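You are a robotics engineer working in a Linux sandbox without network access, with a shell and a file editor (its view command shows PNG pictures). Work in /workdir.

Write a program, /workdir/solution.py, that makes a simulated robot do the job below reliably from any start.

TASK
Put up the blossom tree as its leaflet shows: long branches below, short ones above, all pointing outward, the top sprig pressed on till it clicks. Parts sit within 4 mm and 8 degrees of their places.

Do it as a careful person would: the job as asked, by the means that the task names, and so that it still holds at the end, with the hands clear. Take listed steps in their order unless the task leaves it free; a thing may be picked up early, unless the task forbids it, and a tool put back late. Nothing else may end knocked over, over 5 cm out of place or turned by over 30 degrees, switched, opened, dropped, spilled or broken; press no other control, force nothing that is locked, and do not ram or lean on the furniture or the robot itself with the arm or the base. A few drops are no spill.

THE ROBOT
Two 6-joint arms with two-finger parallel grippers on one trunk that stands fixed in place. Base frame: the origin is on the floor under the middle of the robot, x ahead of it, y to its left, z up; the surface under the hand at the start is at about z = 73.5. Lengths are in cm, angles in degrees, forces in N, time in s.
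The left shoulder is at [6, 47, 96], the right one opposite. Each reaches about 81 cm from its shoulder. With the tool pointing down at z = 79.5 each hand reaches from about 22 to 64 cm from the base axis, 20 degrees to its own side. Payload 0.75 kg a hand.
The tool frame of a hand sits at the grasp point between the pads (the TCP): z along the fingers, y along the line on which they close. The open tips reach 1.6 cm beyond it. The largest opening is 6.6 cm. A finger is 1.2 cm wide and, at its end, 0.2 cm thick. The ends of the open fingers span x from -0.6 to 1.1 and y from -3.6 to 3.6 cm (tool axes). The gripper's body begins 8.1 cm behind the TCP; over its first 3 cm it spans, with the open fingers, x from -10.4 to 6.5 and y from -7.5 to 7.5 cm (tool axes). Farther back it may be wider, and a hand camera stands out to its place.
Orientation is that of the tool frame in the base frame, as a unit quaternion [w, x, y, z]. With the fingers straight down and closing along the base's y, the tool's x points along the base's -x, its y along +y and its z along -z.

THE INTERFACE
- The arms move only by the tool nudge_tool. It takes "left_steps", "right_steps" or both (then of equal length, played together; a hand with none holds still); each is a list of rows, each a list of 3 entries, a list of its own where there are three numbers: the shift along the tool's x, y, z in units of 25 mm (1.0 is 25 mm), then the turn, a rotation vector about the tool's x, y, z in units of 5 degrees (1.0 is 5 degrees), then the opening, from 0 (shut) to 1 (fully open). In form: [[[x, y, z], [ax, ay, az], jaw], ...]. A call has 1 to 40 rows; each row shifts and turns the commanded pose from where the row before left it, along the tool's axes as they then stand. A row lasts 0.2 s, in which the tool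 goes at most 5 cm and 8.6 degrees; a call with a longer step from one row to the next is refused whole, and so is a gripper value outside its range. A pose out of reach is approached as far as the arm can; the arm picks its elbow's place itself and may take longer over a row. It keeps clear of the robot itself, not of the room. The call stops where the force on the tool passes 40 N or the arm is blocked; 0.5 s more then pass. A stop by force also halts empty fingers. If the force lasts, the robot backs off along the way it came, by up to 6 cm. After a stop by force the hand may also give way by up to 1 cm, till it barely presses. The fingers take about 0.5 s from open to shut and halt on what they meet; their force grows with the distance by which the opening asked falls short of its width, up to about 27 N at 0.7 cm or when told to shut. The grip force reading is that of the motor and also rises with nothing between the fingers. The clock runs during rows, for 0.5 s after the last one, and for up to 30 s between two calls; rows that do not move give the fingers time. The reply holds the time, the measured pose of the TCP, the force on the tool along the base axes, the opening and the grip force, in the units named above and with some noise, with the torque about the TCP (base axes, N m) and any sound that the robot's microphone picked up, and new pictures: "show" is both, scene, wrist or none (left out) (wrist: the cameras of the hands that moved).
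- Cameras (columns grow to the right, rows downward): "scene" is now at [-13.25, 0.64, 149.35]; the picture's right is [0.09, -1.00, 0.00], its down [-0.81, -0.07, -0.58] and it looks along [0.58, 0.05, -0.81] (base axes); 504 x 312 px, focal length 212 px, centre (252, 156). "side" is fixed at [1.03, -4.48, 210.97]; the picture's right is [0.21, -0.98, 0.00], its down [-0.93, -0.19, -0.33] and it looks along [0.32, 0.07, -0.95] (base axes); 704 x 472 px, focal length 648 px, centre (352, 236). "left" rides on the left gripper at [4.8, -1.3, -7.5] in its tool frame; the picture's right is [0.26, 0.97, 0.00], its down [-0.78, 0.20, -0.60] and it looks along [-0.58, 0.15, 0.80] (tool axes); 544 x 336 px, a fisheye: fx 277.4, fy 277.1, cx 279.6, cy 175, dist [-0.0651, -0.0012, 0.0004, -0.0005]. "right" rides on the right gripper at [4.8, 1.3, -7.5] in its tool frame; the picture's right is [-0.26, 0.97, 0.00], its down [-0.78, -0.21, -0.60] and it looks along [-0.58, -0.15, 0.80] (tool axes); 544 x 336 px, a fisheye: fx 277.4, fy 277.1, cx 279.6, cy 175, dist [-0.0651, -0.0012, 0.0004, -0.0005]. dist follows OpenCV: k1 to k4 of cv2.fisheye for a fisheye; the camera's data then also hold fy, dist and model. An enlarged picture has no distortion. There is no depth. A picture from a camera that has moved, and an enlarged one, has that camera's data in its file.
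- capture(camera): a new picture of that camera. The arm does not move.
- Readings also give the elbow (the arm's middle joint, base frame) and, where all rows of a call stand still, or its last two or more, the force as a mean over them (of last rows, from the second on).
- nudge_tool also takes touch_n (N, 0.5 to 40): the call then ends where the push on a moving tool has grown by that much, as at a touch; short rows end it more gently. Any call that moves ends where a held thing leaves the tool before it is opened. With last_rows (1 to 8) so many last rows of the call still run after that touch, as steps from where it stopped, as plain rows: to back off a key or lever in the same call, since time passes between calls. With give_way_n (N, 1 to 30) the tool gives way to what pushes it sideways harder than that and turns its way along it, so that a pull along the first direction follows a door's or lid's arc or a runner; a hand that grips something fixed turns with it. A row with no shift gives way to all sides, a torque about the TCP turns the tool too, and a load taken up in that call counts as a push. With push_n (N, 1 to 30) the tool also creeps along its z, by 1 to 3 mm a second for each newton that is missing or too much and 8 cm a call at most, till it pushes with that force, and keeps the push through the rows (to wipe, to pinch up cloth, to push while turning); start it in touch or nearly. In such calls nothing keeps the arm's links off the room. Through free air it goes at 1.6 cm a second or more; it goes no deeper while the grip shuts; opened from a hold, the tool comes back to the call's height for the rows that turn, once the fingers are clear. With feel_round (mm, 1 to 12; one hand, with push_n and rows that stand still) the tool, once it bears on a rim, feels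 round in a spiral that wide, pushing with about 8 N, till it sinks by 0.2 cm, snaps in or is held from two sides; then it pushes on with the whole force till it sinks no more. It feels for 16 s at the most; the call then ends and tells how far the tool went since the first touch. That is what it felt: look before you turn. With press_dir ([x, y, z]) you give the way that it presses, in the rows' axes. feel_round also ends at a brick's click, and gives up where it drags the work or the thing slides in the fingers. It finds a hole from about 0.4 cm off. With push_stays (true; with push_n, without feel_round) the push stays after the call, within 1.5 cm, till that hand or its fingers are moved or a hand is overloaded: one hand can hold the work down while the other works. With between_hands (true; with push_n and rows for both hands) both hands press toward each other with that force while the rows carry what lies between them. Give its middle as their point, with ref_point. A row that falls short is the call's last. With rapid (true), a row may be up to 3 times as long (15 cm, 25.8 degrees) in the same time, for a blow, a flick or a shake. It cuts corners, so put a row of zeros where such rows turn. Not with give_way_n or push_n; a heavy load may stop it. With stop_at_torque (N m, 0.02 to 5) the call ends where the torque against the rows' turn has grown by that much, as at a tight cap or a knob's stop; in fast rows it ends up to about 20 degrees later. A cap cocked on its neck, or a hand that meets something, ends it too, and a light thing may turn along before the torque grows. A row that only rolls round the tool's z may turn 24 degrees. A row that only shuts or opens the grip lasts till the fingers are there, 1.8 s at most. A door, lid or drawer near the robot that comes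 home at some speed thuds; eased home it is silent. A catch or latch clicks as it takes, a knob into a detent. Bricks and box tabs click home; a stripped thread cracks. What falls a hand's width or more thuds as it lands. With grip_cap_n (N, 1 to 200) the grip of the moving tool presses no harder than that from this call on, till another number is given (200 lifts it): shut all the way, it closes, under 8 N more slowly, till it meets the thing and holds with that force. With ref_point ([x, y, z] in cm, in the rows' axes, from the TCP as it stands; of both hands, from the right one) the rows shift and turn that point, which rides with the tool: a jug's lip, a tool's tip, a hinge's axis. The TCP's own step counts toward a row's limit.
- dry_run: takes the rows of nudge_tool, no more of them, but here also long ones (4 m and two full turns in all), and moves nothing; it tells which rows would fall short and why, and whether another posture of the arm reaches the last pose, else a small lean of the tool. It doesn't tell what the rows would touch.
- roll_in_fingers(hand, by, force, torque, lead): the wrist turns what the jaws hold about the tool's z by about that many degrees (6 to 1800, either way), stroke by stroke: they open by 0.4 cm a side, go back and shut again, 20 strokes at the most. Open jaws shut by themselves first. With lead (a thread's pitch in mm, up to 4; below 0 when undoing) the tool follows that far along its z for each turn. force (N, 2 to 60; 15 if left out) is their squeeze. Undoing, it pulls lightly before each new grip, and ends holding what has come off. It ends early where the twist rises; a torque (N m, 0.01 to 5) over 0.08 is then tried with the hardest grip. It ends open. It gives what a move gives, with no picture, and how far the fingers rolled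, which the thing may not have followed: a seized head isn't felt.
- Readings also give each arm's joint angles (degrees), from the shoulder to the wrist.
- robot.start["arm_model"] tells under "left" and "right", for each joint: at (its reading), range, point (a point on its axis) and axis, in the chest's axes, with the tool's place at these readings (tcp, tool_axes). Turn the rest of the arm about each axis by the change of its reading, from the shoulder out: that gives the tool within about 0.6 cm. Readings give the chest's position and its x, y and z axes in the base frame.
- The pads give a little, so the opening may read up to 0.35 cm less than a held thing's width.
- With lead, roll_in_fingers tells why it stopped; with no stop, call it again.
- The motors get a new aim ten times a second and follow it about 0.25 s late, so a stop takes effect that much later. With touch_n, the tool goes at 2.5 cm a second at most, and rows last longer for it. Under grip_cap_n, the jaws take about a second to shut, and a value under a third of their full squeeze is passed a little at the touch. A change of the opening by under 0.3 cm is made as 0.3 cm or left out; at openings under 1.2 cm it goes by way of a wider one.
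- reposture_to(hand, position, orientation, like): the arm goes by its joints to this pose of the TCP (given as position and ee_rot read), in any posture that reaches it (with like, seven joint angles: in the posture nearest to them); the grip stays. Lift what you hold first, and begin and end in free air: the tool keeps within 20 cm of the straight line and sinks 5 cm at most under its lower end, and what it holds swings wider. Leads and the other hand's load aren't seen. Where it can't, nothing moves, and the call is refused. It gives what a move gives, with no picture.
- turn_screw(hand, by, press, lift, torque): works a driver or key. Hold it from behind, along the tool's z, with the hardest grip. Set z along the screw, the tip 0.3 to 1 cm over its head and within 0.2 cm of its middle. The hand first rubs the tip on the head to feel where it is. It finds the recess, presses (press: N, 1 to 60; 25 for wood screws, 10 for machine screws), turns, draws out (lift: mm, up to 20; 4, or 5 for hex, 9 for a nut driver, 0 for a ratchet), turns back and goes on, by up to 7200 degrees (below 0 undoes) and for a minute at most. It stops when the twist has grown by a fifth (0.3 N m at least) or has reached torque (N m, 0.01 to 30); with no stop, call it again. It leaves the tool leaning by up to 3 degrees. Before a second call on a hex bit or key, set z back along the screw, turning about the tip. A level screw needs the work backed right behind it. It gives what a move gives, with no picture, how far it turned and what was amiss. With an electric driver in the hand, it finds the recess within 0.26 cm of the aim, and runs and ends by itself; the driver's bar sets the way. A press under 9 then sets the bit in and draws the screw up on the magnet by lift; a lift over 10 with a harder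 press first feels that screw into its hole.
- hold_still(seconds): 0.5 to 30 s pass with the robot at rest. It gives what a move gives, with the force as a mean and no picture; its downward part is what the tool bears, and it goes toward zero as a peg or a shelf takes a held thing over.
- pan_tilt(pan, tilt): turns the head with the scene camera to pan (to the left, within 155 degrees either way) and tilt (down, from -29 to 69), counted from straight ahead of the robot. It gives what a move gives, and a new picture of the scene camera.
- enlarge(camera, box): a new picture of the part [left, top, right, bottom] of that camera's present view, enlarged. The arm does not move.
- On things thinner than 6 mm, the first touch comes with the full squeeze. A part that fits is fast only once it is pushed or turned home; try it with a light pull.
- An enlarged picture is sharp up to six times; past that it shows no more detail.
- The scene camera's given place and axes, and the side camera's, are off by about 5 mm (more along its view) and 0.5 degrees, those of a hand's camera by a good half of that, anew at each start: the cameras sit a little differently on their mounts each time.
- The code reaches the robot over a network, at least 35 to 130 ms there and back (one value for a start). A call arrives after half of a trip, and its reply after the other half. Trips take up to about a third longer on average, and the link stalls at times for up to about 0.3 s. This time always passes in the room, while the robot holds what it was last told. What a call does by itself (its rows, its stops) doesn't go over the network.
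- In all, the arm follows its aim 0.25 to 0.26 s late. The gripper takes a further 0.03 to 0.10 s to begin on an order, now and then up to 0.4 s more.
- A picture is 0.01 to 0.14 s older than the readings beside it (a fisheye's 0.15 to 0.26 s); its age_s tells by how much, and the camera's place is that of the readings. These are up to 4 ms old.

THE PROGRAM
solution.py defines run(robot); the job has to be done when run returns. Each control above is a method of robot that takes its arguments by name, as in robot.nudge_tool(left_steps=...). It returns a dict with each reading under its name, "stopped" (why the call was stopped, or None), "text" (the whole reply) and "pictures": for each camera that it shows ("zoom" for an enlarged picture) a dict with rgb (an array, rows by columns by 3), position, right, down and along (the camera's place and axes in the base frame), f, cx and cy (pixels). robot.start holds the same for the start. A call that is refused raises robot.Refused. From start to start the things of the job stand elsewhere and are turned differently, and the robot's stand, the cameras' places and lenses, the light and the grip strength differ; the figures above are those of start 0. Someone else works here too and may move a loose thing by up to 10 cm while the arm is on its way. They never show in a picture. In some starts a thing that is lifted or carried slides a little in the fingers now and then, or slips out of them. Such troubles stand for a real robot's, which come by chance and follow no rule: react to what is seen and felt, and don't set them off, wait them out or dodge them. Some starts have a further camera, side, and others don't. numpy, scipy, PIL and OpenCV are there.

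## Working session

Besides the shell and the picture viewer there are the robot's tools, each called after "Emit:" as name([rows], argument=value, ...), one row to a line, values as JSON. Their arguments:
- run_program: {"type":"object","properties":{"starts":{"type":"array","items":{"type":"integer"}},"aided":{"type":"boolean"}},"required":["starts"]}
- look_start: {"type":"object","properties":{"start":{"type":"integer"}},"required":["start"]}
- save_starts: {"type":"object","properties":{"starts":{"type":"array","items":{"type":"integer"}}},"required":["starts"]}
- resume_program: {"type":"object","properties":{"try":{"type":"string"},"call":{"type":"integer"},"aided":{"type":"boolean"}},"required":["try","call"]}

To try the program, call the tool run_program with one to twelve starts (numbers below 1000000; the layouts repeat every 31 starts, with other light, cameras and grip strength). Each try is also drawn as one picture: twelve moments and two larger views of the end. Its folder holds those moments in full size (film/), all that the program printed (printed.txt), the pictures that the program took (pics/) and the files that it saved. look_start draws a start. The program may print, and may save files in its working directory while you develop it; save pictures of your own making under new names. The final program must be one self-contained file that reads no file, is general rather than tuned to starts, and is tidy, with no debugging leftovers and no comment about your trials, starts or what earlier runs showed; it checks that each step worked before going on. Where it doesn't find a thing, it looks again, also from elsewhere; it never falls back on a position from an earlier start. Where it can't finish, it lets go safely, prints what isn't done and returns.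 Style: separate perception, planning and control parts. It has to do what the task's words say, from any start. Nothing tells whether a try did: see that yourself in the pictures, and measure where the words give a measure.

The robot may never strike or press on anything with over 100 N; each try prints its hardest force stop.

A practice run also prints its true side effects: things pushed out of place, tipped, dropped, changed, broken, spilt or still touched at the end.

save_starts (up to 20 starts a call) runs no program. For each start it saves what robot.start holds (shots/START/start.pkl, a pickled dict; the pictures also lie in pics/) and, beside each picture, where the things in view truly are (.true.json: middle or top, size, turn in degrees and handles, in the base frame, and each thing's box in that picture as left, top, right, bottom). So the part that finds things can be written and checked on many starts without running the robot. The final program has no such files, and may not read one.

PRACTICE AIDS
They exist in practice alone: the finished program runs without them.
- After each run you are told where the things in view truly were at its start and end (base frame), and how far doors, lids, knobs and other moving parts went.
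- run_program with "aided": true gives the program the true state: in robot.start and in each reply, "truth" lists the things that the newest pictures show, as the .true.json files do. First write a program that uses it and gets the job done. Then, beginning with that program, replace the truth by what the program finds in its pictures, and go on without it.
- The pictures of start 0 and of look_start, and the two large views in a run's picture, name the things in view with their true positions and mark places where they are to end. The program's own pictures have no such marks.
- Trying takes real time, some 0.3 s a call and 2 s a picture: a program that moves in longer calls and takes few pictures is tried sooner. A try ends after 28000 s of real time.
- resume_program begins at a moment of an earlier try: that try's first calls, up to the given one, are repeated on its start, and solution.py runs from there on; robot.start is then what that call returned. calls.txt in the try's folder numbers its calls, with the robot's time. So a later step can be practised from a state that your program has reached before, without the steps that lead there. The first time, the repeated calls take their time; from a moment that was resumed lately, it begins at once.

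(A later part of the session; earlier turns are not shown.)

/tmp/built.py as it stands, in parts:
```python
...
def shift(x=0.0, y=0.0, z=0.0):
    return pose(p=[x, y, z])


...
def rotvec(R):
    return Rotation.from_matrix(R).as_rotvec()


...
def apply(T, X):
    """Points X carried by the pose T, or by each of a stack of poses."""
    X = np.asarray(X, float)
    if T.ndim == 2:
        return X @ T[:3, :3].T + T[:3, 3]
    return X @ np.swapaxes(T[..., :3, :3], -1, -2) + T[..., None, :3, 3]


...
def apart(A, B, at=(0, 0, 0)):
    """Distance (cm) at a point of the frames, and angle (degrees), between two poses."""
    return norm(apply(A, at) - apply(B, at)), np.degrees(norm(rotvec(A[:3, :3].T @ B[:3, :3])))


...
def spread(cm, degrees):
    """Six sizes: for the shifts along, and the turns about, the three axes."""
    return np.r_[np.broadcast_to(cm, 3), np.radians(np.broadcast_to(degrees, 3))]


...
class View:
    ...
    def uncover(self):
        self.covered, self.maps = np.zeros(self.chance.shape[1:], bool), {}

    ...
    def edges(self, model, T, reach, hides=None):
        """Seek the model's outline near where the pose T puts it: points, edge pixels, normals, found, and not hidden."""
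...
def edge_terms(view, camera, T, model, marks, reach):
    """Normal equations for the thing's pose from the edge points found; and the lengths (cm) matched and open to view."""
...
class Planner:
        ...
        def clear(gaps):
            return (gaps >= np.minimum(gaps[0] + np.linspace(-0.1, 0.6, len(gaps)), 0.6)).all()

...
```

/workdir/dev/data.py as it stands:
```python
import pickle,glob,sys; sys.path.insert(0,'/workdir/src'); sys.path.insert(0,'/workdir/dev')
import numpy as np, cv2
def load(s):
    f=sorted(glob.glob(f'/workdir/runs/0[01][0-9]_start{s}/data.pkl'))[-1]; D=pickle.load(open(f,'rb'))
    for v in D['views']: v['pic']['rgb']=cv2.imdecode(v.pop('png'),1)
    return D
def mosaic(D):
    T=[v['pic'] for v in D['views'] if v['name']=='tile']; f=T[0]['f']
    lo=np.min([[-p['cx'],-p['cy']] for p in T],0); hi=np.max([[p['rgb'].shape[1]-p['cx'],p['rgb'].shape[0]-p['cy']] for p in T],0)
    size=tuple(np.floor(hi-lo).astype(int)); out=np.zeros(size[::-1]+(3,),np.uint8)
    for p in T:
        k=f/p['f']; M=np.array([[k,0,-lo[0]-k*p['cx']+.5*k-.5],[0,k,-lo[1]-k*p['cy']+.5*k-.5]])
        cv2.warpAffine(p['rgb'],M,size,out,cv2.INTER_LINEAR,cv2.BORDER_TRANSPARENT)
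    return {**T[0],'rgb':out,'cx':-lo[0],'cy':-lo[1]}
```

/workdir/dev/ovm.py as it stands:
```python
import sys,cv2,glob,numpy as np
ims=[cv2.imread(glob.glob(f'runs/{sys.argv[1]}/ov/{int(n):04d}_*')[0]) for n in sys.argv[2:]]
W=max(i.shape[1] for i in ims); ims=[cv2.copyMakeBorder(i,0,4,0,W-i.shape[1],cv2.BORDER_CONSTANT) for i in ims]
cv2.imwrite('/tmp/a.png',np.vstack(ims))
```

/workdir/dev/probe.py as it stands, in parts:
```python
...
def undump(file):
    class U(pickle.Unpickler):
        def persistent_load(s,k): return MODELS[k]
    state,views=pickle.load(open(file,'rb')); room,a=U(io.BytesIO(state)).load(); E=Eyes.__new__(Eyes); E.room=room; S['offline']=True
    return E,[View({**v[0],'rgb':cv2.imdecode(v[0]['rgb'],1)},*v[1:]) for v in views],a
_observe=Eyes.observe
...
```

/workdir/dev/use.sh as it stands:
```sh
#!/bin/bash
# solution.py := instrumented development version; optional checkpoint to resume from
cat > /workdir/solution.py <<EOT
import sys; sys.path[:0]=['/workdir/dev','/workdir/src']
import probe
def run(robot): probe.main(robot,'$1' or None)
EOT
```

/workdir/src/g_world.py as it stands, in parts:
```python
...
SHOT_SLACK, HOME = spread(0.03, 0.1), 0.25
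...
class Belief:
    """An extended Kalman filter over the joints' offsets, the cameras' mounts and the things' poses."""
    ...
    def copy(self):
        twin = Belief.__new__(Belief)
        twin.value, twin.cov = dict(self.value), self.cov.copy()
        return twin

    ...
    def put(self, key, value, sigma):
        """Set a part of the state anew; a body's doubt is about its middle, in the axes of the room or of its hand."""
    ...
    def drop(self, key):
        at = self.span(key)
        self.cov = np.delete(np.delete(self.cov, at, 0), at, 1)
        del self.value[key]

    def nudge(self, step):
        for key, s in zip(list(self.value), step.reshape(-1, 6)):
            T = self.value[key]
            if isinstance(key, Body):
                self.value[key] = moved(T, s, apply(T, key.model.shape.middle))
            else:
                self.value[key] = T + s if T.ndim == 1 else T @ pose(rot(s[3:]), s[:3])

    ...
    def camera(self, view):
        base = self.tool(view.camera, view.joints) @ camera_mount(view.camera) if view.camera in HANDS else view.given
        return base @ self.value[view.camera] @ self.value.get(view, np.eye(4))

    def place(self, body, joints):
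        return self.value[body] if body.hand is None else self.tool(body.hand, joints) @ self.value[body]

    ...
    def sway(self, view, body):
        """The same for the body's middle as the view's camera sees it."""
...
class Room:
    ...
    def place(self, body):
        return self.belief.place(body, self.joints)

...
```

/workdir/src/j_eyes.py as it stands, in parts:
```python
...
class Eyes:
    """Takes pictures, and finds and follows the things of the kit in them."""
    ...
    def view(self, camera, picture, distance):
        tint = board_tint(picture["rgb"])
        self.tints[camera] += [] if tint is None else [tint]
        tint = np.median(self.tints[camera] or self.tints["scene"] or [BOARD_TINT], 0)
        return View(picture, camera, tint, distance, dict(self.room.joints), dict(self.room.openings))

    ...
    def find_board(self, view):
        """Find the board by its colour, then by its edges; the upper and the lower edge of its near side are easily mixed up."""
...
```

```bash
cd /workdir && cat > dev/d11.py <<'EOF'
import sys,glob,time,os
from p1 import *
import probe
from probe import undump,draw
LOG=[]
_rec=Eyes.reconcile
def rec(self,belief,sights):
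    out=_rec(self,belief,sights); LOG.append(out); return out
Eyes.reconcile=rec
def txt(fit): return f'{fit[0]:.0f} '+' '.join(f"{s.view.camera[0]}:{s.body.model.name[:2]}" for s in fit[2])
files=sorted(sum((glob.glob(f'runs/{p}*/dump/*lost*') for p in sys.argv[1:]),[]))
for f in files:
    try: E,views,bodies=undump(f)
    except Exception as e: continue
    if len(views)<2: continue
    LOG.clear()
    R=E.room; t=time.time(); before=R.belief; out=probe._observe(E,views,*bodies)
    rel=lambda B: inv(B.place(bodies[-1],R.joints))@B.place(bodies[0],R.joints)
    print(f[5:].replace('/dump/',' ')[:-9],f'{time.time()-t:.1f}s','| 1:',txt(LOG[0]),'| 2:',txt(LOG[1]) if len(LOG)>1 else '-','|','2' if len(LOG)>1 and R.belief is LOG[1][1] else '1',len(out),len(bodies),'%.2f %.1f'%apart(rel(before),rel(R.belief)),'mv %.2f'%apart(before.place(bodies[0],R.joints),R.place(bodies[0]),bodies[0].model.shape.middle)[0],flush=True)
EOF
ls dev; cat dev/p1.py | head -30; timeout 560 dev/py dev/d11.py 057 050 052
```

```text
P.json
__pycache__
armdata0.pkl
b1.py
balls.py
base.py
branch_fit.pkl
build.py
c1.py
c2.py
c3.py
c4.py
c5.py
cal1.py
cal2.py
cal3.py
cal4.py
carve.py
carve2.py
carved.pkl
colfit.py
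collect1.py
colours.py
d1.py
d10.py
d11.py
d2.py
d3.py
d4.py
d5.py
d6.py
d7.py
d8.py
d9.py
data.py
e_kit_param.py
ed.py
exp1.py
exp2.py
exp3.py
exp4.py
feas.py
fit0.pkl
labels.pkl
labels2.pkl
lagstat.py
layouts.py
lint.py
mont.py
obs_big.pkl
ovm.py
p1.py
p10.py
p11.py
p12.py
p13.py
p14.py
p15.py
p16.py
p17.py
p18.py
p19.py
p2.py
p3.py
p4.py
p5.py
p6.py
p7.py
p8.py
p9.py
pfit.py
pfit2.py
pix.pkl
pool.pkl
probe.py
py
q.py
rest.py
room10.pkl
room12.pkl
room13.pkl
room16.pkl
room17.pkl
room19.pkl
room4.pkl
s1.py
s2.py
s3.py
s4.py
s5.py
s6.py
s7.py
s8.py
shape0.py
t_miss.py
t_poke.py
trunk_fit.pkl
use.sh
v1.pkl
vis.py
# kinematic walk-through of the plan on the recorded starts
from vis import *
from l_plan import *
import os,pickle
def surveyed(s):
    f=f'/workdir/dev/room{s}.pkl'
    L,q=pickle.load(open(f,'rb')); R=Room(); R.joints=q; R.openings={h:6.6 for h in HANDS}
    for k,(n,T) in enumerate(L):
        b=[R.board,R.pot,R.trunk][k] if k<3 else Body({m.name:m for m in (LONG,SHORT,SPRIG)}[n]); b.sure=True
        if k>2: R.parts.append(b)
        R.belief.put(b,T,spread(.1,1))
    return R
def walk(R):
    P=Planner(R)
    for _ in range(30):
        m=R.due()
        if not m: break
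        if m in R.missing() and not any(b.model is m for b in R.parts): print('  none',m.name); k=min(set(range(8))-set(R.mounted)); R.mounted[k]=PLACES[k][1]; continue
        t=time.time()
        pick,aside=P.next_pick(); b=pick.body
        if aside and b is R.trunk:
            pk,mv=pick,P.slide.leg; a=P.awkwardness(np.eye(4)); p0=R.place(R.pot)
            for b in (R.pot,R.trunk): R.belief.value[b]=mv@R.place(b)
            print(f'  slide {pk.hand} site {pk.grasp.site} {pk.cost:.1f} by',(R.place(R.pot)-p0)[:2,3],round(yaw_of(mv)),f'{a:.1f}->{P.awkwardness(np.eye(4)):.1f} {time.time()-t:.0f}s'); continue
        if not b: print('  no pick',m.name); R.parts.remove([b for b in R.parts if b.model is m][0]); continue
        txt=f'  {b.model.name} {R.middle(b).round()[:2]} tilt {tilt_of(R.place(b)):.0f} pick {pick.hand[0]}{pick.grasp.site}{"R"*pick.grasp.rough} {pick.cost:.1f} {"aside"*aside} ({time.time()-t:.0f}s)'
        b.hand,b.grasp=pick.hand,pick.grasp; R.belief.value[b]=inv(b.grasp.tool); cost=np.inf
        for _ in range(0 if aside else 4):
            seats=P.seats(m); cost,seat,q=(np.inf,0,0) if b.grasp.rough else P.best_put(b,seats); mt=None
            if cost>HAND_OVER:
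050_start115 0086 1.6s | 1: 174 l:po r:po s:po | 2: 185 l:po r:po s:po | 1 1 2 0.15 0.1 mv 0.11
050_start115 0302 1.0s | 1: 73 l:tr r:tr s:tr | 2: - | 1 1 2 0.06 0.5 mv 0.00
050_start115 0317 0.3s | 1: 0  | 2: 0  | 1 0 1 0.00 0.0 mv 0.00
050_start190 0153 0.6s | 1: 57 r:tr s:tr | 2: - | 1 1 2 0.15 0.2 mv 0.11
050_start190 0155 0.4s | 1: 56 r:tr s:tr | 2: - | 1 1 2 0.03 0.0 mv 0.02
050_start190 0584 0.8s | 1: 51 r:sp l:tr r:tr | 2: - | 1 2 2 0.05 0.7 mv 0.02
050_start190 0588 1.0s | 1: 37 l:tr r:tr | 2: 3 s:sp | 1 1 2 0.05 0.1 mv 0.00
050_start198 0578 0.7s | 1: 63 l:tr r:tr | 2: - | 1 1 2 0.07 0.2 mv 0.05
050_start50 0552 0.3s | 1: 0  | 2: 0  | 1 0 1 0.00 0.0 mv 0.00
050_start85 0142 0.8s | 1: 104 l:tr s:tr | 2: 169 l:tr s:tr s:po | 2 2 2 0.03 0.9 mv 0.12
050_start88 0119 1.3s | 1: 0  | 2: 45 r:tr s:tr | 1 0 2 0.00 0.0 mv 0.00
050_start88 0123 1.0s | 1: 125 l:tr r:tr s:tr | 2: - | 1 1 2 0.47 2.2 mv 0.06
050_start89 0263 0.3s | 1: 0  | 2: 19 l:lo | 2 1 1 0.00 0.0 mv 0.88
050_start89 0437 0.1s | 1: 0  | 2: 0  | 1 0 1 0.00 0.0 mv 0.00
050_start89 0508 0.1s | 1: 0  | 2: 0  | 1 0 1 0.00 0.0 mv 0.00
050_start92 0123 0.1s | 1: 11 l:lo s:lo | 2: - | 1 1 1 0.00 0.0 mv 0.20
052_start340 0332 0.8s | 1: 138 l:lo r:lo r:tr s:tr | 2: - | 1 2 2 0.10 0.6 mv 0.07
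052_start340 0336 1.4s | 1: 116 r:tr s:tr | 2: 188 l:lo s:lo l:tr r:tr s:tr | 2 2 2 0.62 1.0 mv 0.55
052_start340 0340 1.4s | 1: 117 r:tr s:tr | 2: 202 l:lo r:lo s:lo l:tr r:tr s:tr | 2 2 2 0.65 1.0 mv 0.57
057_start405 0088 1.6s | 1: 138 r:po s:po | 2: 327 l:tr r:tr s:tr r:po s:po | 2 2 2 0.88 1.1 mv 0.70
057_start405 0092 1.4s | 1: 149 r:po s:po | 2: 260 l:tr s:tr r:po s:po | 2 2 2 0.88 0.9 mv 0.79
057_start405 0109 1.4s | 1: 89 r:po s:po | 2: 88 r:po s:po | 1 1 2 0.01 0.0 mv 0.00
057_start405 0113 1.6s | 1: 88 r:po s:po | 2: 88 r:po s:po | 1 1 2 0.01 0.0 mv 0.00
057_start405 0117 1.9s | 1: 88 r:po s:po | 2: 88 r:po s:po | 1 1 2 0.01 0.0 mv 0.00
057_start406 0106 1.6s | 1: 197 l:tr r:tr s:tr | 2: 326 l:tr r:tr s:tr s:po | 2 2 2 0.74 0.9 mv 0.40
057_start406 0114 1.5s | 1: 193 l:tr r:tr s:tr | 2: 362 l:tr s:tr r:po s:po | 2 2 2 0.31 0.4 mv 0.21
057_start406 0118 1.3s | 1: 173 l:tr s:tr | 2: 254 l:tr s:tr r:po | 1 1 2 0.00 0.0 mv 0.02
057_start406 0122 1.5s | 1: 188 l:tr r:tr s:tr | 2: 352 l:tr s:tr r:po s:po | 2 2 2 0.31 0.4 mv 0.14
057_start406 0127 1.4s | 1: 173 l:tr s:tr | 2: 212 l:tr s:tr s:po | 1 1 2 0.02 0.0 mv 0.02
057_start406 0131 1.3s | 1: 171 l:tr s:tr | 2: 210 l:tr s:tr s:po | 1 1 2 0.16 0.0 mv 0.16
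057_start407 0193 0.2s | 1: 0  | 2: 0  | 1 0 1 0.00 0.0 mv 0.00
057_start407 0506 0.3s | 1: 0  | 2: 0  | 1 0 1 0.00 0.0 mv 0.00
057_start407 0640 0.8s | 1: 5 r:sp | 2: 5 r:sp | 1 1 2 0.74 8.4 mv 0.35
057_start407 0642 0.8s | 1: 5 r:sp | 2: 5 r:sp | 1 1 2 0.06 0.4 mv 0.06
057_start407 0646 0.7s | 1: 30 r:tr | 2: 0  | 1 1 2 0.13 0.5 mv 0.00
057_start407 0656 0.7s | 1: 25 r:tr | 2: 28 r:tr | 1 1 2 0.04 0.1 mv 0.00
057_start407 0659 0.7s | 1: 7 r:sp s:sp | 2: 7 r:sp s:sp | 1 1 2 0.04 1.3 mv 0.10
057_start407 0661 0.7s | 1: 0  | 2: 5 r:sp | 1 0 2 0.00 0.0 mv 0.00
057_start407 0663 0.9s | 1: 6 r:sp s:sp | 2: 6 r:sp s:sp | 1 1 2 0.01 0.4 mv 0.01
057_start407 0665 0.9s | 1: 7 r:sp s:sp | 2: 5 r:sp | 1 1 2 0.05 0.0 mv 0.05
057_start407 0668 0.8s | 1: 8 r:sp s:sp | 2: 35 r:sp s:sp r:tr | 1 1 2 0.08 1.5 mv 0.06
057_start407 0684 0.2s | 1: 0  | 2: 0  | 1 0 1 0.00 0.0 mv 0.00
057_start407 0711 0.4s | 1: 64 r:sp s:sp r:tr s:tr | 2: - | 1 2 2 0.12 1.2 mv 0.10
057_start409 0172 1.0s | 1: 133 l:tr r:tr s:tr | 2: - | 1 1 2 0.12 0.1 mv 0.07
057_start409 0176 0.8s | 1: 125 l:tr r:tr s:tr | 2: - | 1 1 2 0.02 0.0 mv 0.03
057_start409 0182 1.1s | 1: 130 l:tr r:tr s:tr | 2: - | 1 1 2 0.03 0.2 mv 0.04
```

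```bash
cd /workdir && awk -F'[[ ]' '$2>=620 && $2<=730' runs/057_start407/log.txt | cut -c1-220
```

```text
[621 1078s]   obs r:tr 41/59 s:tr 59/75 -> trunk 0.02cm 0.1d 
[621 1078s]   obs r:sh 9/10 s:sh 11/12 -> short 0.12cm 1.7d 
[621 1078s]   offset [-0.04  0.01  0.04] [-0.2  1.7  0. ] F None
[621 1078s] ---- step sprig cpu 116
[621 1078s] seats [0. 0. 0. 0.]
[621 1078s] pick_up sprig right site0 cost 2.8
[621 1078s]  anchor right [-0.08  0.    0.17  0.01 -0.04 -0.11]
[622 1083s]  park left
[625 1093s]  obs r:sp 10/10 -> sprig 0.07cm 0.3d 
[627 1096s]  settle 0.33 0.8d -> 0.12 0.5d in 1
[628 1098s]  slide come_up [-0.01  0.05  0.02] 0.5d F [-4.5, -8.0, 3.5]
[629 1101s]  shut right 1.68 9.4
[630 1103s]  shut right 1.68 10.2
[631 1106s]  measure sprig
[633 1106s]   obs r:sp 5/5 s:sp 0/0 -> sprig 0.16cm 1.6d 
[633 1106s] ---- step sprig cpu 120
[633 1106s] seats [0. 0. 0. 0.]
[633 1106s] best_put 2.3
[633 1106s] insert sprig  [ 34  29  82 -57  69 -80]
[633 1106s]  anchor right [-0.13  0.18 -0.32  0.03  0.17  0.02]
[637 1116s]  obs r:sp 6/7 s:sp 0/0 r:tr 25/42 s:tr 17/28 -> sprig 0.11cm 1.7d  trunk 0.05cm 0.2d 
[637 1116s]  offset [-0.24 -0.1   2.33] [-1.7 -0.2 -0.2] F [1.1, 2.1, 1.8]
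[637 1116s]  fix sprig 
[637 1116s]   enter sprig 
[640 1118s]    obs r:sp 4/7 s:sp 0/0 r:tr 19/49 s:tr 14/22 -> sprig LOST trunk LOST
[640 1118s]    obs r:sp 5/7 s:sp 0/0 r:tr 16/48 s:tr 8/23 -> sprig 0.27cm 10.1d  trunk LOST
[640 1118s]    offset [ 0.15 -0.56  2.  ] [-9.8  2.   0.4] F [7.9, 4.8, -0.8]
[642 1118s]    obs r:sp 5/7 s:sp 0/0 r:tr 12/45 s:tr 7/23 -> sprig 0.04cm 0.3d  trunk LOST
[642 1118s]    obs r:sp 5/7 s:sp 0/0 r:tr 26/43 s:tr 14/22 -> sprig 0.19cm 1.3d  trunk 0.10cm 0.0d 
[642 1118s]    offset [ 0.21 -0.74  1.79] [-9.5  1.2  1.4] F [7.9, 4.8, -0.8]
[643 1122s]    settle 0.07 0.2d -> 0.07 0.2d in 0
[644 1124s]    slide enter [ 0.58 -0.07 -0.14] 0.9d F [-0.3, -1.0, 6.7]
[646 1124s]    obs r:sp 3/7 s:sp 0/0 r:tr 29/50 s:tr 0/0 -> sprig LOST trunk 0.06cm 0.5d 
[646 1124s]    obs r:sp 5/7 s:sp 0/0 r:tr 29/50 s:tr 0/0 -> sprig 0.27cm 6.2d  trunk 0.06cm 0.5d 
[646 1124s]    offset [-0.   -0.5   1.26] [-4.4  1.9 -2.5] F [-0.3, -1.0, 6.7]
[646 1124s]   enter sprig 
[649 1126s]    obs r:sp 5/9 s:sp 0/0 r:tr 34/52 s:tr 0/0 -> sprig 0.21cm 1.6d  trunk 0.11cm 0.4d 
[649 1126s]    offset [-0.23  0.16  1.64] [ 0.6 -1.   0.8] F [7.3, 5.1, -1.8]
[653 1133s]    settle 0.21 0.3d -> 0.06 0.2d in 3
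[656 1135s]    obs r:sp 3/8 s:sp 0/0 r:tr 18/43 s:tr 0/0 -> sprig LOST trunk LOST
[656 1135s]    obs r:sp 5/7 s:sp 0/0 r:tr 28/45 s:tr 0/0 -> sprig 0.40cm 7.4d  trunk 0.03cm 0.1d 
[656 1135s]    offset [ 0.   -0.47  1.02] [-7.1 -2.6  0.1] F [0.8, 1.8, 4.4]
[656 1135s]   enter sprig 
[659 1137s]    obs r:sp 5/8 s:sp 2/2 r:tr 23/40 s:tr 0/0 -> sprig 0.09cm 1.2d  trunk LOST
[659 1137s]    obs r:sp 6/8 s:sp 2/2 r:tr 14/49 s:tr 0/0 -> sprig 0.11cm 1.3d  trunk LOST
[659 1137s]    offset [-0.05 -0.    1.9 ] [ 0.9  0.4 -0.7] F [1.6, 1.2, 3.2]
[661 1137s]    obs r:sp 4/8 s:sp 2/2 r:tr 14/48 s:tr 0/0 -> sprig 0.11cm 0.9d  trunk LOST
[661 1137s]    obs r:sp 5/7 s:sp 2/2 r:tr 16/50 s:tr 0/0 -> sprig 0.02cm 0.7d  trunk LOST
[661 1137s]    offset [-0.02 -0.01  1.9 ] [ 0.9 -0.2 -0.3] F [1.6, 1.2, 3.2]
[663 1137s]    obs r:sp 5/7 s:sp 1/2 r:tr 12/50 s:tr 0/0 -> sprig 0.01cm 0.8d  trunk LOST
[663 1137s]    obs r:sp 5/8 s:sp 1/2 r:tr 16/50 s:tr 0/0 -> sprig 0.04cm 0.5d  trunk LOST
[663 1137s]    offset [-0.01 -0.06  1.89] [ 0.6 -0.5 -0.2] F [1.6, 1.2, 3.2]
[665 1137s]    obs r:sp 5/8 s:sp 1/2 r:tr 13/46 s:tr 0/0 -> sprig 0.02cm 0.5d  trunk LOST
[665 1137s]    obs r:sp 5/7 s:sp 2/2 r:tr 14/46 s:tr 0/0 -> sprig 0.03cm 0.3d  trunk LOST
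[665 1137s]    offset [ 0.   -0.06  1.92] [ 0.6 -0.5 -0.5] F [1.6, 1.2, 3.2]
[665 1137s]    SETBACK the sprig and its seat can't be made out together
[665 1137s]   part_from sprig 
[668 1144s]    obs r:sp 6/8 s:sp 2/2 r:tr 12/55 s:tr 0/0 -> sprig 0.05cm 1.1d  trunk LOST
[668 1144s]    obs r:sp 5/8 s:sp 2/2 r:tr 28/43 s:tr 0/0 -> sprig 0.04cm 1.2d  trunk 0.14cm 0.2d 
[668 1144s]    offset [ 0.02 -0.23  2.51] [1.2 0.1 0.3] F [0.4, -0.1, -4.7]
[668 1144s] stand_clear
[669 1148s]  shut right 2.03 14.4
[669 1148s]  retreat left
[669 1148s]  retreat right
[670 1150s]  park left
[670 1150s]  anchor right [-0.17  0.05  0.2  -0.05  0.04  0.32]
[672 1160s] survey
[682 1161s]  obs s:po 9/15 -> pot LOST
[682 1161s]  obs s:po 6/14 -> pot LOST
[682 1161s]  obs s:tr 40/60 -> trunk 0.08cm 0.3d 
[682 1161s]  parts sp[ 46 -16]/104? sure 0 of 1
[682 1161s] ---- step sprig cpu 133
[682 1161s] measure sprig
[684 1161s]  obs r:sp 2/7 s:sp 0/0 -> sprig LOST
[684 1161s]  obs r:sp 4/6 s:sp 0/0 -> sprig 1.24cm 7.7d 
[684 1161s] seats [0. 0. 0. 0.]
[684 1161s] best_put inf
[684 1161s] takes inf
[684 1161s] lay_down sprig
[684 1161s]  seats [0. 0. 0. 0.]
[684 1161s]  anchor right [ 0.    0.12  0.    0.   -0.11  0.23]
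[688 1174s]  obs r:sp 4/6 s:sp 0/0 -> sprig 0.09cm 1.7d 
[691 1180s] ---- step sprig cpu 141
[691 1180s] inspect sprig
[695 1185s]  parts sp[ 43 -17]/92 sure 1 of 1
[695 1185s] seats [0. 0. 0. 0.]
[695 1185s] pick_up sprig right site0 cost 2.1
[695 1185s]  anchor right [-0.02  0.01 -0.06  0.1  -0.06  0.04]
[698 1198s]  obs r:sp 10/10 -> sprig 0.03cm 0.5d 
[700 1201s]  settle 0.29 0.5d -> 0.03 0.3d in 1
[701 1203s]  slide come_up [-0.09  0.2  -0.11] 0.2d F [-5.6, -3.2, 8.0]
[702 1206s]  shut right 1.68 9.3
[703 1209s]  shut right 1.68 9.7
[704 1211s]  measure sprig
[706 1211s]   obs r:sp 5/5 s:sp 0/0 -> sprig 0.16cm 2.2d 
[706 1211s] ---- step sprig cpu 148
[706 1211s] seats [0. 0. 0. 0.]
[706 1211s] best_put 1.4
[706 1211s] insert sprig  [-1 23 92 59 57 83]
[706 1211s]  anchor right [-0.08  0.38 -0.34 -0.47  0.09  0.59]
[711 1223s]  obs r:sp 5/6 s:sp 5/6 r:tr 3/29 s:tr 20/40 -> sprig 0.05cm 1.1d  trunk LOST
[711 1223s]  obs r:sp 5/5 s:sp 5/6 r:tr 23/41 s:tr 31/43 -> sprig 0.08cm 1.1d  trunk 0.10cm 0.5d 
[711 1223s]  offset [-0.15  0.03  2.19] [-1.1  0.4  0. ] F [0.6, -0.6, 1.7]
[711 1223s]  fix sprig 
[711 1223s]   enter sprig 
[714 1225s]    obs r:sp 5/5 s:sp 5/6 r:tr 23/40 s:tr 31/44 -> sprig 0.04cm 0.4d  trunk 0.04cm 0.1d 
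[714 1225s]    offset [-0.1   0.15  1.85] [ 0.4  0.2 -0. ] F [1.9, 0.7, 3.6]
[715 1227s]    settle 0.09 0.3d -> 0.09 0.3d in 0
[718 1229s]    obs r:sp 5/5 s:sp 5/6 r:tr 23/41 s:tr 26/39 -> sprig 0.02cm 0.3d  trunk 0.02cm 0.1d 
[718 1229s]    offset [ 0.08 -0.03  0.57] [-0.4  0.1 -0.2] F [0.0, -0.7, 2.3]
[720 1232s]   press -5.0 F [3.5, 0.3, 6.3] [ 56.91 -33.37  94.23]
[721 1234s]   !! nudge_tool None heard: snap
[721 1234s]   press -9.0 F [1.6, 1.1, 12.7] [ 56.86 -33.42  94.19]
[722 1235s]   press -2.0 F [2.8, 0.3, 1.0] [ 56.84 -33.43  94.19]
[722 1235s]   part_from sprig 
[726 1238s]   obs r:tr 44/75 s:tr 27/38 -> trunk 0.06cm 0.3d 
[726 1238s]   obs r:sp 8/10 s:sp 8/9 -> sprig 0.03cm 0.2d 
[726 1238s]   offset [-0.    0.   -0.03] [-0.1 -0.1 -0. ] F None
[726 1238s] stand_clear
[726 1238s]  retreat left
[726 1238s]  retreat right
[726 1238s]  park left
[726 1238s]  park right
[727 1243s] survey
```

```bash
cd /workdir && cat src/n_job.py
```

```text
from m_skills import *

MOST_STEPS, MOST_SETBACKS, MOST_SEARCHES, MOST_RECOUNTS = 150, 30, 4, 2
TALLEST = BOARD_TOP + 9.5
MISHAPS = (Setback, ArithmeticError, LookupError, ValueError)  # a fit or a plan that breaks down is a setback too
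SEARCH_SPOTS = [(0, 0), (2, -19), (2, 19), (-22, -17), (-22, 17), (-22, 0), (-24, -36), (-24, 36), (0, -38), (0, 38)]


class Impasse(Exception):
    """The job can't be finished."""


class Job(Skills):
    """Keeps the picture of the room up to date, and builds the tree in the leaflet's order."""

    def __init__(self, robot):
        super().__init__(robot)
        self.uncalibrated, self.sightings = list(HANDS), dict.fromkeys(HANDS, 0)
        self.surveyed, self.searches, self.recounts = False, 0, 0

    def nearer_hand(self, point):
        """The free hand that is best placed to look at a point."""
        return min((hand for hand in HANDS if not self.room.load(hand)), key=lambda hand: norm(point - SHOULDER[hand]))

    def stand_clear(self):
        """Take both hands out of the scene camera's view; one with a load waits over an open spot."""
        room = self.room
        if load := room.held():
            self.squeeze(load)
            load.sure = False
            if self.emptied(load.hand):
                room.belief.hand_to(load, None, room.joints)
                if load is room.trunk or not room.lodging(load):
                    room.forget(load)
        hands = sorted(HANDS, key=lambda hand: bool(room.load(hand)))
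        for hand in hands:
            self.retreat(hand)
        for hand in sorted(hands, key=lambda hand: (bool(room.load(hand)), -self.reach(hand).gap(room.posture(hand), 8.0))):
            if room.load(hand):
                self.go(hand, self.planner.waiting_place(room.load(hand)))
            else:
                self.park(hand)

    def update(self, views):
        """Find, in a far view, what isn't known."""
        room, eyes = self.room, self.eyes
        for body, find in ((room.pot, eyes.find_pot), (room.trunk, eyes.find_trunk)):
            if not room.known(body):
                find(views)
        room.book()
        eyes.find_parts(views)

    def survey(self):
        """Look over the whole table with the scene camera, and check what is known against it."""
        room, eyes = self.room, self.eyes
        eyes.turn_head(*RANDOM.uniform(-4, 4, 2) * ("scene" in eyes.lenses))
        views = [eyes.panorama()]
        eyes.find_board(views[0])
        if not room.known(room.board):
            raise Setback("the board can't be made out")
        for body in (room.pot, room.trunk):
            if room.known(body) and not body.hand:
                before = room.place(body)
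                if eyes.track(views, {body: 2 * STANDING}) or eyes.presence(views, body) > -1:
                    body.sure = body.sure and apart(before, room.place(body))[0] < 0.7
                else:
                    room.forget(body)
        self.update(views)
        if room.known(room.trunk):
            eyes.check_tree(views)
        self.surveyed = True

    def calibrate(self):
        """Learn the arms' offsets from views of the trunk and the pot."""
        room = self.room
        targets = [body for body in (room.trunk, room.trunk, room.trunk, room.pot, room.trunk) if room.known(body)]
        for hand in self.uncalibrated[:] if targets else ():
            used, lost = [], 0
            for body in 2 * targets:
                if self.sightings[hand] < 5 and self.face(hand, self.marks(body), used, distance=(22, 30), above=TALLEST):
                    seen = self.eyes.track(self.picture([hand], body), {body: 0.2 * STANDING})
                    self.sightings[hand], lost = self.sightings[hand] + seen, 0 if seen else lost + 1
                    if lost == 2:
                        raise Setback(f"the {body.model.name} is not where it was")
            if self.sightings[hand] < 3:
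                raise Setback(f"the {hand} hand's camera has seen too little")
            self.uncalibrated.remove(hand)
            self.park(hand)

    def inspect(self, body):
        """Take two close views of a loose thing, or of the place where it was."""
        room, centre, used, views = self.room, self.room.middle(body), [], []
        nearer, marks = self.nearer_hand(centre), np.r_[self.marks(body), apply(room.place(body), [body.model.heart] * 2) + 3 * UP]
        for hand in (nearer, nearer, OTHER[nearer], OTHER[nearer]):
            if len(views) < 2 and self.face(hand, marks, used, distance=(19, 28), above=TALLEST):
                views += self.shoot([hand], centre, 11 if body is room.trunk else 9)
        if body is room.trunk and views:
            if not self.eyes.track(views, {body: spread(0.3, 3)}):
                self.eyes.find_trunk(views)
            body.sure = room.known(body)
        elif len(views) == 2:
            self.eyes.find_parts(views, centre)
        room.book()

    def take_stock(self):
        """Look closely at each loose thing that isn't known for sure; it takes both hands, free and calibrated."""
        room, visited = self.room, []
        while not self.uncalibrated and not room.held():
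            bodies = room.loose() + [room.trunk] * (room.known(room.trunk) and not room.planted)
            doubtful = [body for body in bodies if not body.sure and sum(norm(spot - room.middle(body)) < 4 for spot in visited) < 3]
            if not doubtful:
                return
            body = min(doubtful, key=lambda body: room.middle(body)[1])
            visited.append(room.middle(body))
            self.inspect(body)

    def search(self, kinds):
        """Go over the table with the hands' cameras till these kinds of things are all there."""
        room = self.room
        if self.searches == MOST_SEARCHES:
            raise Impasse("not found: " + ", ".join(model.name for model in kinds))
        self.searches, self.surveyed = self.searches + 1, False
        for x, y in SEARCH_SPOTS:
            centre = apply(room.place(room.board), [x, y, 2])
            hand = self.nearer_hand(centre)
            if self.face(hand, centre + circle(8, 0, 6), [], distance=(32, 42), rise=(50, 89)) and (views := self.shoot([hand], centre, 17)):
                self.update(views)
                self.take_stock()
            if not kinds & room.missing():
                return
        for part in room.loose():
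            part.sure = False

    def must_search(self, missing):
        """Missing parts are looked for at once, again when their kind is due, and further once no other of that kind is at hand."""
        due = self.room.due()
        if due not in missing:
            return bool(missing) and not self.searches
        return self.searches < MOST_SEARCHES / 2 or not any(part.sure and part.model is due for part in self.room.loose())

    def deliver(self, body):
        """Bring a held part a step nearer to its place; one that has no way there is laid down."""
        room, planner = self.room, self.planner
        body.failures += 1
        if body.model is not room.due() or body.failures > 4:
            return self.lay_down(body)
        if not body.sure:
            self.measure(body)
        seats = planner.seats(body.model)
        cost, seat, q = (np.inf, None, None) if body.grasp.rough or on_peg(body.model, body.grasp.point) else planner.best_put(body, seats)
        if cost > HAND_OVER:
            takes = planner.takes(body, planner.outlook(body.model, seats, [body]))
            for k in np.argsort(takes)[:6]:
                grasp = grasps_for(body.model).each[k]
                if takes[k] + 0.5 < min(cost, 2 * DETOUR) and (meeting := planner.meeting(body, grasp)):
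                    return self.hand_over(body, grasp, *meeting)
        planner.dead_ends = 0 if np.isfinite(cost) else planner.dead_ends + 1
        return self.lay_down(body) if planner.dead_ends else self.insert(body, seat, q)

    def advance(self):
        """Take the next step."""
        room = self.room
        self.calibrate()
        self.take_stock()
        missing, lodged = room.missing(), next((body for body in [room.trunk] + room.parts if room.lodging(body)), None)
        if missing & {POT, TRUNK}:
            self.search(missing & {POT, TRUNK})
        elif room.held():
            self.deliver(room.held())
        elif lodged and lodged.sure:
            self.push_in(self.planner.firm_pick(lodged))
        elif lodged:
            self.revisit(lodged, self.nearer_hand(room.middle(lodged)))
        elif self.must_search(missing):
            self.search(missing)
        elif room.due():
            self.take_next()

    def take_next(self):
        room, planner = self.room, self.planner
        pick, aside = planner.next_pick()
        if not pick.body:
            raise Setback(f"no {room.due().name} can be got at")
        if pick.stroke is not None:
            planner.pokes_left, planner.misses, self.surveyed = planner.pokes_left - 1, [], False
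            return self.poke(pick)
        if aside and pick.body is room.trunk:
            planner.slides_left, planner.dead_ends = planner.slides_left - 1, 0
            return self.slide_tree(pick, planner.slide.leg)
        self.pick_up(pick)
        if aside:
            self.lay_down(pick.body)

    def finished(self):
        """Whether the tree stands complete; a part that still lies about casts doubt on those of its kind on the tree."""
        room = self.room
        if room.due() or not room.parts or self.recounts == MOST_RECOUNTS:
            return not room.due()
        self.recounts += 1
        self.take_stock()
        for index in list(room.mounted):
            if any(part.sure and part.model is PLACES[index][0] for part in room.parts):
                room.doubt(index)
        return False

    def work(self):
        """Go on until a fresh look shows the tree standing; after a setback, stand clear and look again."""
        room, setbacks = self.room, 0
        for _ in range(MOST_STEPS):
            try:
                if not (self.surveyed and room.due()):
                    if room.known(room.board):
                        self.stand_clear()
                    self.survey()
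                    if self.finished():
                        return
                self.advance()
            except MISHAPS as setback:
                print(f"Setback: {setback}.")
                setbacks, self.surveyed = setbacks + 1, False
                if setbacks == MOST_SETBACKS:
                    break
        raise Impasse("too many attempts")

    def give_up(self):
        """Lay down what is held, take the hands away, and tell what isn't done."""
        room = self.room
        for hand in HANDS if room.known(room.board) else ():
            with suppress(*MISHAPS):
                if room.load(hand):
                    self.lay_down(room.load(hand))
                self.retreat(hand)
                self.park(hand)
        undone = ["trunk"] * (not room.planted) + [model.name for index, (model, _) in enumerate(PLACES) if index not in room.mounted]
        print("Not mounted:", ", ".join(undone))


def run(robot):
    job = Job(robot)
    try:
        job.swing_aside()
        job.work()
        print("The tree stands, and the sprig has clicked on.")
    except (Impasse, *MISHAPS) as reason:
        print(f"Giving up: {reason}.")
        job.give_up()
```

```bash
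cd /workdir && dev/py dev/ovm.py 057_start407 637 659 714; ls runs/057_start407/ov | grep -E '0637|0659|0714'
```

```text
0637_sprig_trunk.jpg
0659_sprig_trunk.jpg
0714_sprig_trunk.jpg
```

View /tmp/a.png

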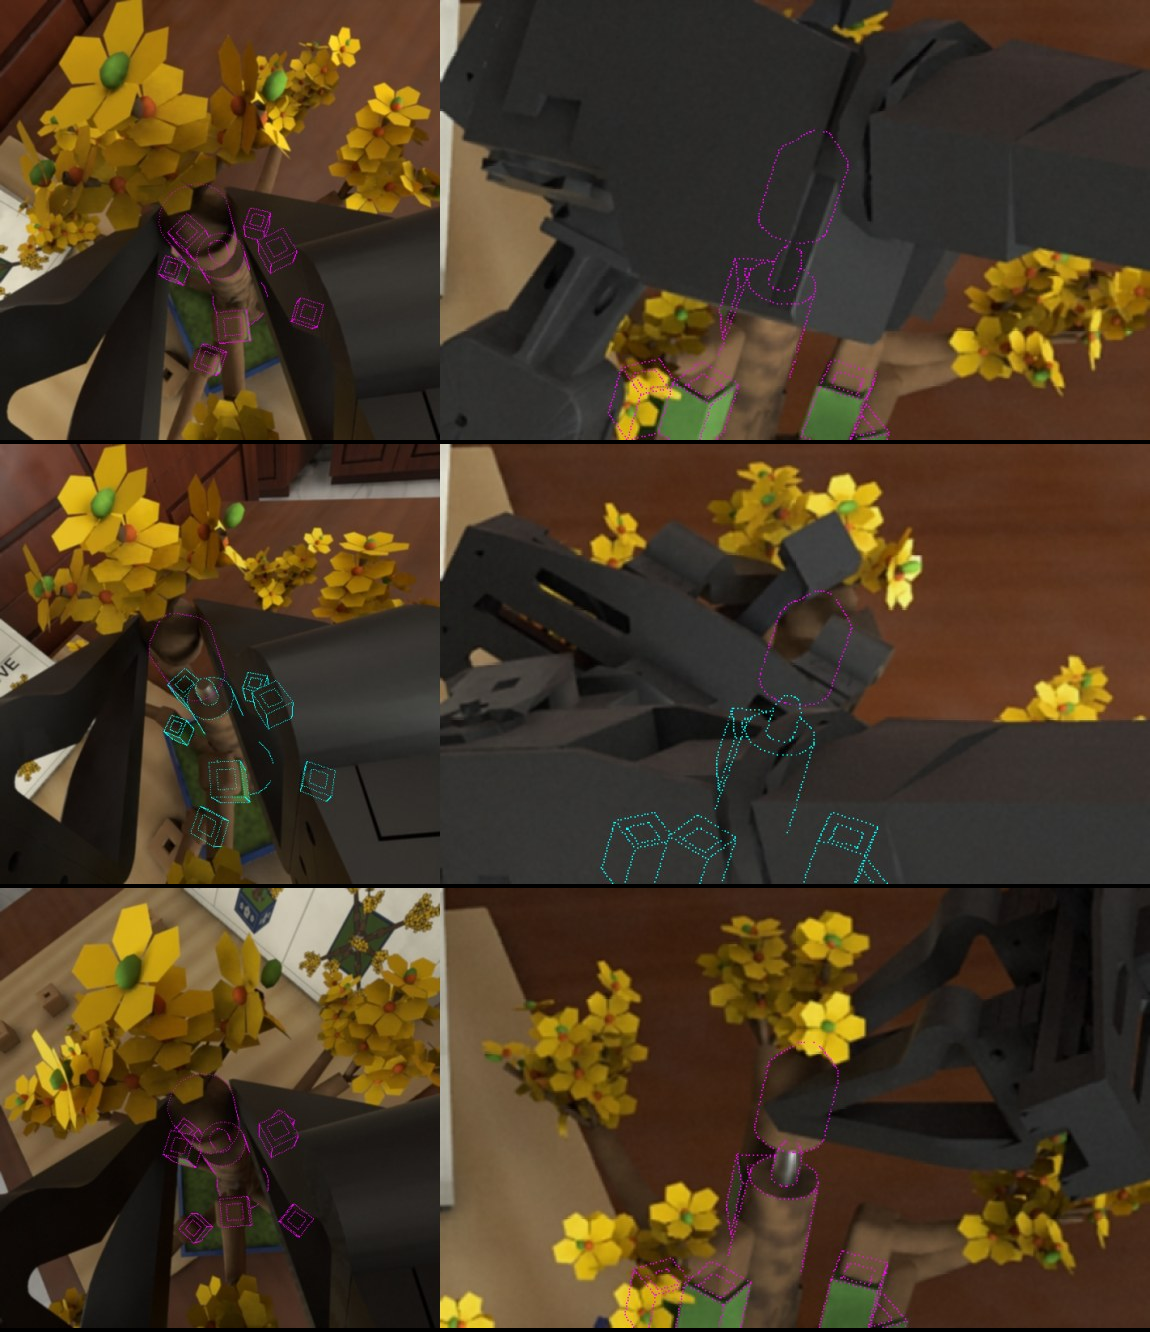

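```bash
cd /workdir && cat > dev/d12.py <<'EOF'
import sys,glob,time,os
from p1 import *
import probe
from probe import undump
for d in sorted(sum((glob.glob(f'runs/{p}*') for p in sys.argv[1:]),[])):
    fs=sorted(glob.glob(d+'/dump/*parts*'))
    if not fs: continue
    E,views,a=undump(fs[0]); R=E.room; T=R.place(R.board)
    E.find_board(views[0]); print(d,'%.3f %.3f'%apart(T,R.place(R.board)),flush=True)
EOF
dev/py dev/d12.py 057 050 && dev/py dev/build.py && dev/py dev/lint.py && dev/use.sh && cat solution.py
```

```text
runs/050_start115 0.010 0.007
runs/050_start190 1.203 0.110
runs/050_start191 0.011 0.004
runs/050_start198 0.051 0.004
runs/050_start202 1.172 0.594
runs/050_start50 0.010 0.001
runs/050_start80 0.661 0.072
runs/050_start85 0.024 0.001
runs/050_start87 0.011 0.005
runs/050_start88 0.678 0.333
runs/050_start89 0.013 0.004
runs/050_start92 0.027 0.023
runs/057_start402 0.558 0.070
runs/057_start403 0.008 0.003
runs/057_start404 0.016 0.005
runs/057_start405 0.540 0.072
runs/057_start406 1.169 0.188
runs/057_start407 0.012 0.009
runs/057_start408 0.012 0.008
runs/057_start409 0.032 0.007
runs/057_start410 0.006 0.001
runs/057_start411 0.242 0.129
runs/057_start412 0.004 0.001
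runs/057_start413 0.286 0.170
/workdir/solution.py 2942 lines
/tmp/built.py 2942 lines
unknown attributes {'SIDES'} longest line 150
import sys; sys.path[:0]=['/workdir/dev','/workdir/src']
import probe
def run(robot): probe.main(robot,'' or None)
```

```bash
cd /workdir && ls runs/057_start406; cat dev/vis.py | head -40; grep -n -i board runs/057_start406/*.txt | head; ls shots | head -50
```

```text
calls.txt
ck
cmds.pkl
dump
film
film.png
log.txt
ov
pics
printed.txt
solution.py
import sys
from data import *
from j_eyes import *
from mont import mont
import time
np.set_printoptions(precision=2,suppress=True,linewidth=170)
CENTRE={'long':[5.3,0,2.35],'short':[2.95,-.3,2.2],'sprig':[0,0,3.6],'trunk':[0,0,8.35],'pot':[0,0,2.7]}
PAL=np.array([[30,70,130],[160,160,160],[0,230,255],[80,230,80],[20,120,60],[200,80,20],[120,180,255],[190,220,235],[60,20,90],[40,40,40],[255,255,255],[255,0,255]],np.float32)
def classes(v): return np.einsum('khw,kc->hwc',v.chance/v.chance.sum(0),PAL).astype(np.uint8)
def draw(v,T,model,im=None,col=(255,0,255),balls=False):
    if im is None: im=v.smooth[:,:,::-1].astype(np.uint8).copy()
    X=model.outline(inv(T)[:3,3],3/v.scale)[0]; Y=apply(T,X); Y=Y[Y[:,2]>3]
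    for u in v.pixel(Y): cv2.circle(im,(int(round(u[0])),int(round(u[1]))),0,col,-1)
    for p in model.shape.pieces:
        if p[3]=='bloom' and balls:
            c=apply(T,p[0][:3,3])
            if c[2]>3: cv2.circle(im,v.pixel(c).round().astype(int).tolist(),int(p[2]*v.f/c[2]),col,1)
    return im
def offline(s):
    D=load(s); E=Eyes.__new__(Eyes); E.room=R=Room(); E.tints={c:[] for c in ('scene',)+HANDS}
    R.joints=D['views'][0]['q']; R.openings=D['views'][0]['open']; D['S']=E.view('scene',mosaic(D),98); D['V']=[v for v in D['views'] if v['cam']!='scene']
    return D,E,R
def mk(E,v):
    E.room.joints=v['q']; return E.view(v['cam'],v['pic'],norm(v['pic']['position']-v['centre']))
def judge(truth,m,T):
    tr=min([x for x in truth if m.name in x['name'] or m.name in('long','short','sprig') and ('branch' in x['name'] or 'sprig' in x['name'])],key=lambda t:norm(apply(T,CENTRE[m.name])-t['centre']))
    e=norm(apply(T,CENTRE[m.name])-tr['centre']); per=dict(pot=4,sprig=2).get(m.name,1)
    ok=m.name in tr['name'] and abs(tilt_of(T)-tr['tilt'])<10 and abs(wrap(per*np.radians(yaw_of(T)-tr['yaw'])))<.2*per and e<2
    return ok,f"{m.name} {apply(T,CENTRE[m.name])} e{e:.1f} {tilt_of(T):.0f},{yaw_of(T):.0f}|{tr['name'][:5]} {tr['tilt']},{tr['yaw']}"

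def tilt_of(T): return np.degrees(np.arccos(np.clip(T[2, 2], -1, 1)))
0
1
10
11
114
12
13
14
145
15
16
17
176
18
19
2
207
21
238
3
4
5
52
6
7
8
83
9
```

```bash
cd /workdir && cat > dev/d12.py <<'EOF'
import sys,glob,time,os
from p1 import *
import probe
from probe import undump
import g_world
def old_trace(self, pairs, guesses, reaches):
    new = self.copy()
    views = list(dict.fromkeys(pair[0] for pair in pairs))
    for view in views: new.put(view, np.eye(4), SHOT_SLACK)
    prior, total = np.linalg.inv(new.cov), np.zeros(len(new.cov))
    for reach in (None, *reaches):
        marks = [reach and view.edges(body.form, inv(new.camera(view)) @ new.place(body, view.joints), reach, hides) for view, body, hides in pairs]
        for _ in range(3):
            H, g, lengths = prior.copy(), prior @ total, []
            for (view, body, _), mark in zip(pairs, marks):
                camera, T = new.camera(view), new.place(body, view.joints)
                if reach:
                    h, slope, length = edge_terms(view, camera, T, body.model, mark, reach); lengths.append(length)
                else:
                    goal, middle = camera @ inv(self.camera(view)) @ guesses[body], body.model.shape.middle
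                    h = np.diag(spread(0.02, 0.2) ** -2)
                    slope = h @ np.r_[apply(T, middle) - apply(goal, middle), rotvec(T[:3, :3] @ goal[:3, :3].T)]
                A = new.sway(view, body)
                H, g = H + A.T @ h @ A, g + A.T @ slope
            step = -np.linalg.solve(H, g); new.nudge(step); total += step
    new.cov = np.linalg.inv(H)
    for view in views: new.drop(view)
    return new, np.array(lengths)
_fb=Eyes.fit_board
for d in sorted(sum((glob.glob(f'runs/{p}*') for p in sys.argv[1:]),[])):
    fs=sorted(glob.glob(d+'/dump/*parts*'))
    if not fs: continue
    E,views,a=undump(fs[0]); R=E.room; T0=R.place(R.board); v=views[0]; v.uncover()
    R.belief=Belief(); calls=[]
    def fb(self,view,T,reaches):
        o=_fb(self,view,T,reaches); calls.append((T,o)); return o
    Eyes.fit_board=fb
    E.find_board(v); seen=lambda B: inv(B.camera(v))@B.value[R.board]
    B=Belief(); T=calls[0][0]; B.put(R.board,T,spread([1,1,.02],[.02,.02,1]))
    T=old_trace(B,[(v,R.board,None)],{R.board:T},(1,.6,.3))[0].value[R.board]
    fits=[old_trace(B,[(v,R.board,None)],{R.board:T@shift(x)},(.3,.2,.15)) for x in (-.9,-.45,0,.45)]
    o=max(fits,key=lambda f:f[1][0,0])
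    print(d,'new',R.place(R.board)[:3,3],'old',o[0].value[R.board][:3,3],'run',T0[:3,3],'len new',[int(c[1][1][0,0]) for c in calls[1:]],'old',[int(f[1][0,0]) for f in fits],flush=True)
EOF
dev/py dev/d12.py 057 050
```

```text
runs/050_start115 new [57.14  2.14 74.4 ] old [57.18  2.02 74.4 ] run [57.27  2.02 74.4 ] len new [173, 184, 303, 319] old [174, 182, 316, 318]
runs/050_start190 new [65.59 -7.35 74.4 ] old [65.56 -7.07 74.4 ] run [65.26 -6.96 74.41] len new [148, 133, 100, 104] old [149, 134, 99, 106]
runs/050_start191 new [60.46 -8.12 74.4 ] old [60.6  -8.05 74.4 ] run [60.65 -8.04 74.4 ] len new [129, 331, 184, 152] old [130, 331, 182, 151]
runs/050_start198 new [56.38 -7.03 74.4 ] old [56.46 -7.05 74.4 ] run [56.54 -7.06 74.4 ] len new [185, 201, 334, 334] old [186, 206, 334, 334]
runs/050_start202 new [60.71 -2.8  74.4 ] old [60.81 -2.9  74.4 ] run [60.81 -2.81 74.41] len new [54, 164, 94, 77] old [48, 157, 93, 79]
runs/050_start50 new [62.41 -7.65 74.4 ] old [62.44 -7.75 74.4 ] run [62.5  -7.77 74.4 ] len new [108, 342, 209, 143] old [109, 341, 210, 153]
runs/050_start80 new [55.15 -4.7  74.4 ] old [55.2  -4.65 74.4 ] run [55.28 -4.62 74.41] len new [37, 42, 131, 90] old [36, 42, 131, 89]
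runs/050_start85 new [64.54 -5.4  74.4 ] old [64.52 -5.35 74.4 ] run [64.64 -5.34 74.4 ] len new [119, 130, 135, 315] old [117, 128, 137, 315]
runs/050_start87 new [57.35  1.05 74.4 ] old [57.22  1.11 74.4 ] run [57.32  1.09 74.4 ] len new [177, 185, 341, 342] old [177, 187, 342, 341]
runs/050_start88 new [57.76 -2.04 74.4 ] old [57.72 -1.97 74.4 ] run [57.7  -2.04 74.41] len new [85, 181, 131, 86] old [84, 182, 131, 87]
runs/050_start89 new [58.82  0.13 74.4 ] old [58.77  0.2  74.4 ] run [58.83  0.24 74.4 ] len new [93, 124, 320, 173] old [94, 123, 321, 174]
runs/050_start92 new [59.38 -5.2  74.4 ] old [59.35 -5.28 74.4 ] run [59.37 -5.31 74.4 ] len new [135, 131, 349, 260] old [134, 128, 348, 313]
runs/057_start402 new [60.45 -5.44 74.4 ] old [60.34 -5.36 74.4 ] run [60.31 -5.38 74.41] len new [36, 41, 139, 141] old [34, 38, 134, 140]
runs/057_start403 new [62.15  3.22 74.4 ] old [62.23  3.26 74.4 ] run [62.31  3.27 74.4 ] len new [190, 320, 245, 192] old [189, 320, 244, 193]
runs/057_start404 new [60.88 -1.83 74.4 ] old [60.84 -1.78 74.4 ] run [60.92 -1.83 74.4 ] len new [187, 224, 324, 243] old [187, 225, 324, 243]
runs/057_start405 new [60.94  1.58 74.4 ] old [61.04  1.63 74.4 ] run [61.05  1.61 74.41] len new [37, 151, 90, 71] old [41, 149, 90, 70]
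runs/057_start406 new [56.62  2.37 74.4 ] old [56.59  2.42 74.4 ] run [57.08  2.44 74.38] len new [56, 78, 120, 183] old [57, 84, 117, 185]
runs/057_start407 new [66.64 -6.54 74.4 ] old [66.57 -6.72 74.4 ] run [66.66 -6.7  74.4 ] len new [147, 198, 307, 212] old [144, 197, 307, 213]
runs/057_start408 new [60.37 -8.68 74.4 ] old [60.35 -8.64 74.4 ] run [60.43 -8.64 74.4 ] len new [108, 94, 136, 337] old [106, 95, 146, 338]
runs/057_start409 new [55.04 -1.83 74.4 ] old [55.21 -1.76 74.4 ] run [55.39 -1.75 74.4 ] len new [170, 315, 258, 151] old [169, 314, 256, 151]
runs/057_start410 new [56.05 -3.12 74.4 ] old [56.14 -3.1  74.4 ] run [56.2  -3.07 74.4 ] len new [175, 191, 312, 242] old [172, 193, 312, 241]
runs/057_start411 new [57.56  1.32 74.4 ] old [57.56  1.34 74.4 ] run [57.56  1.38 74.41] len new [188, 147, 112, 112] old [188, 145, 164, 113]
runs/057_start412 new [54.81 -0.19 74.4 ] old [54.82 -0.21 74.4 ] run [54.9  -0.22 74.4 ] len new [200, 326, 255, 224] old [200, 327, 255, 225]
runs/057_start413 new [55.94 -0.77 74.4 ] old [56.07 -0.95 74.4 ] run [56.09 -0.98 74.41] len new [104, 186, 163, 131] old [105, 188, 164, 131]
```

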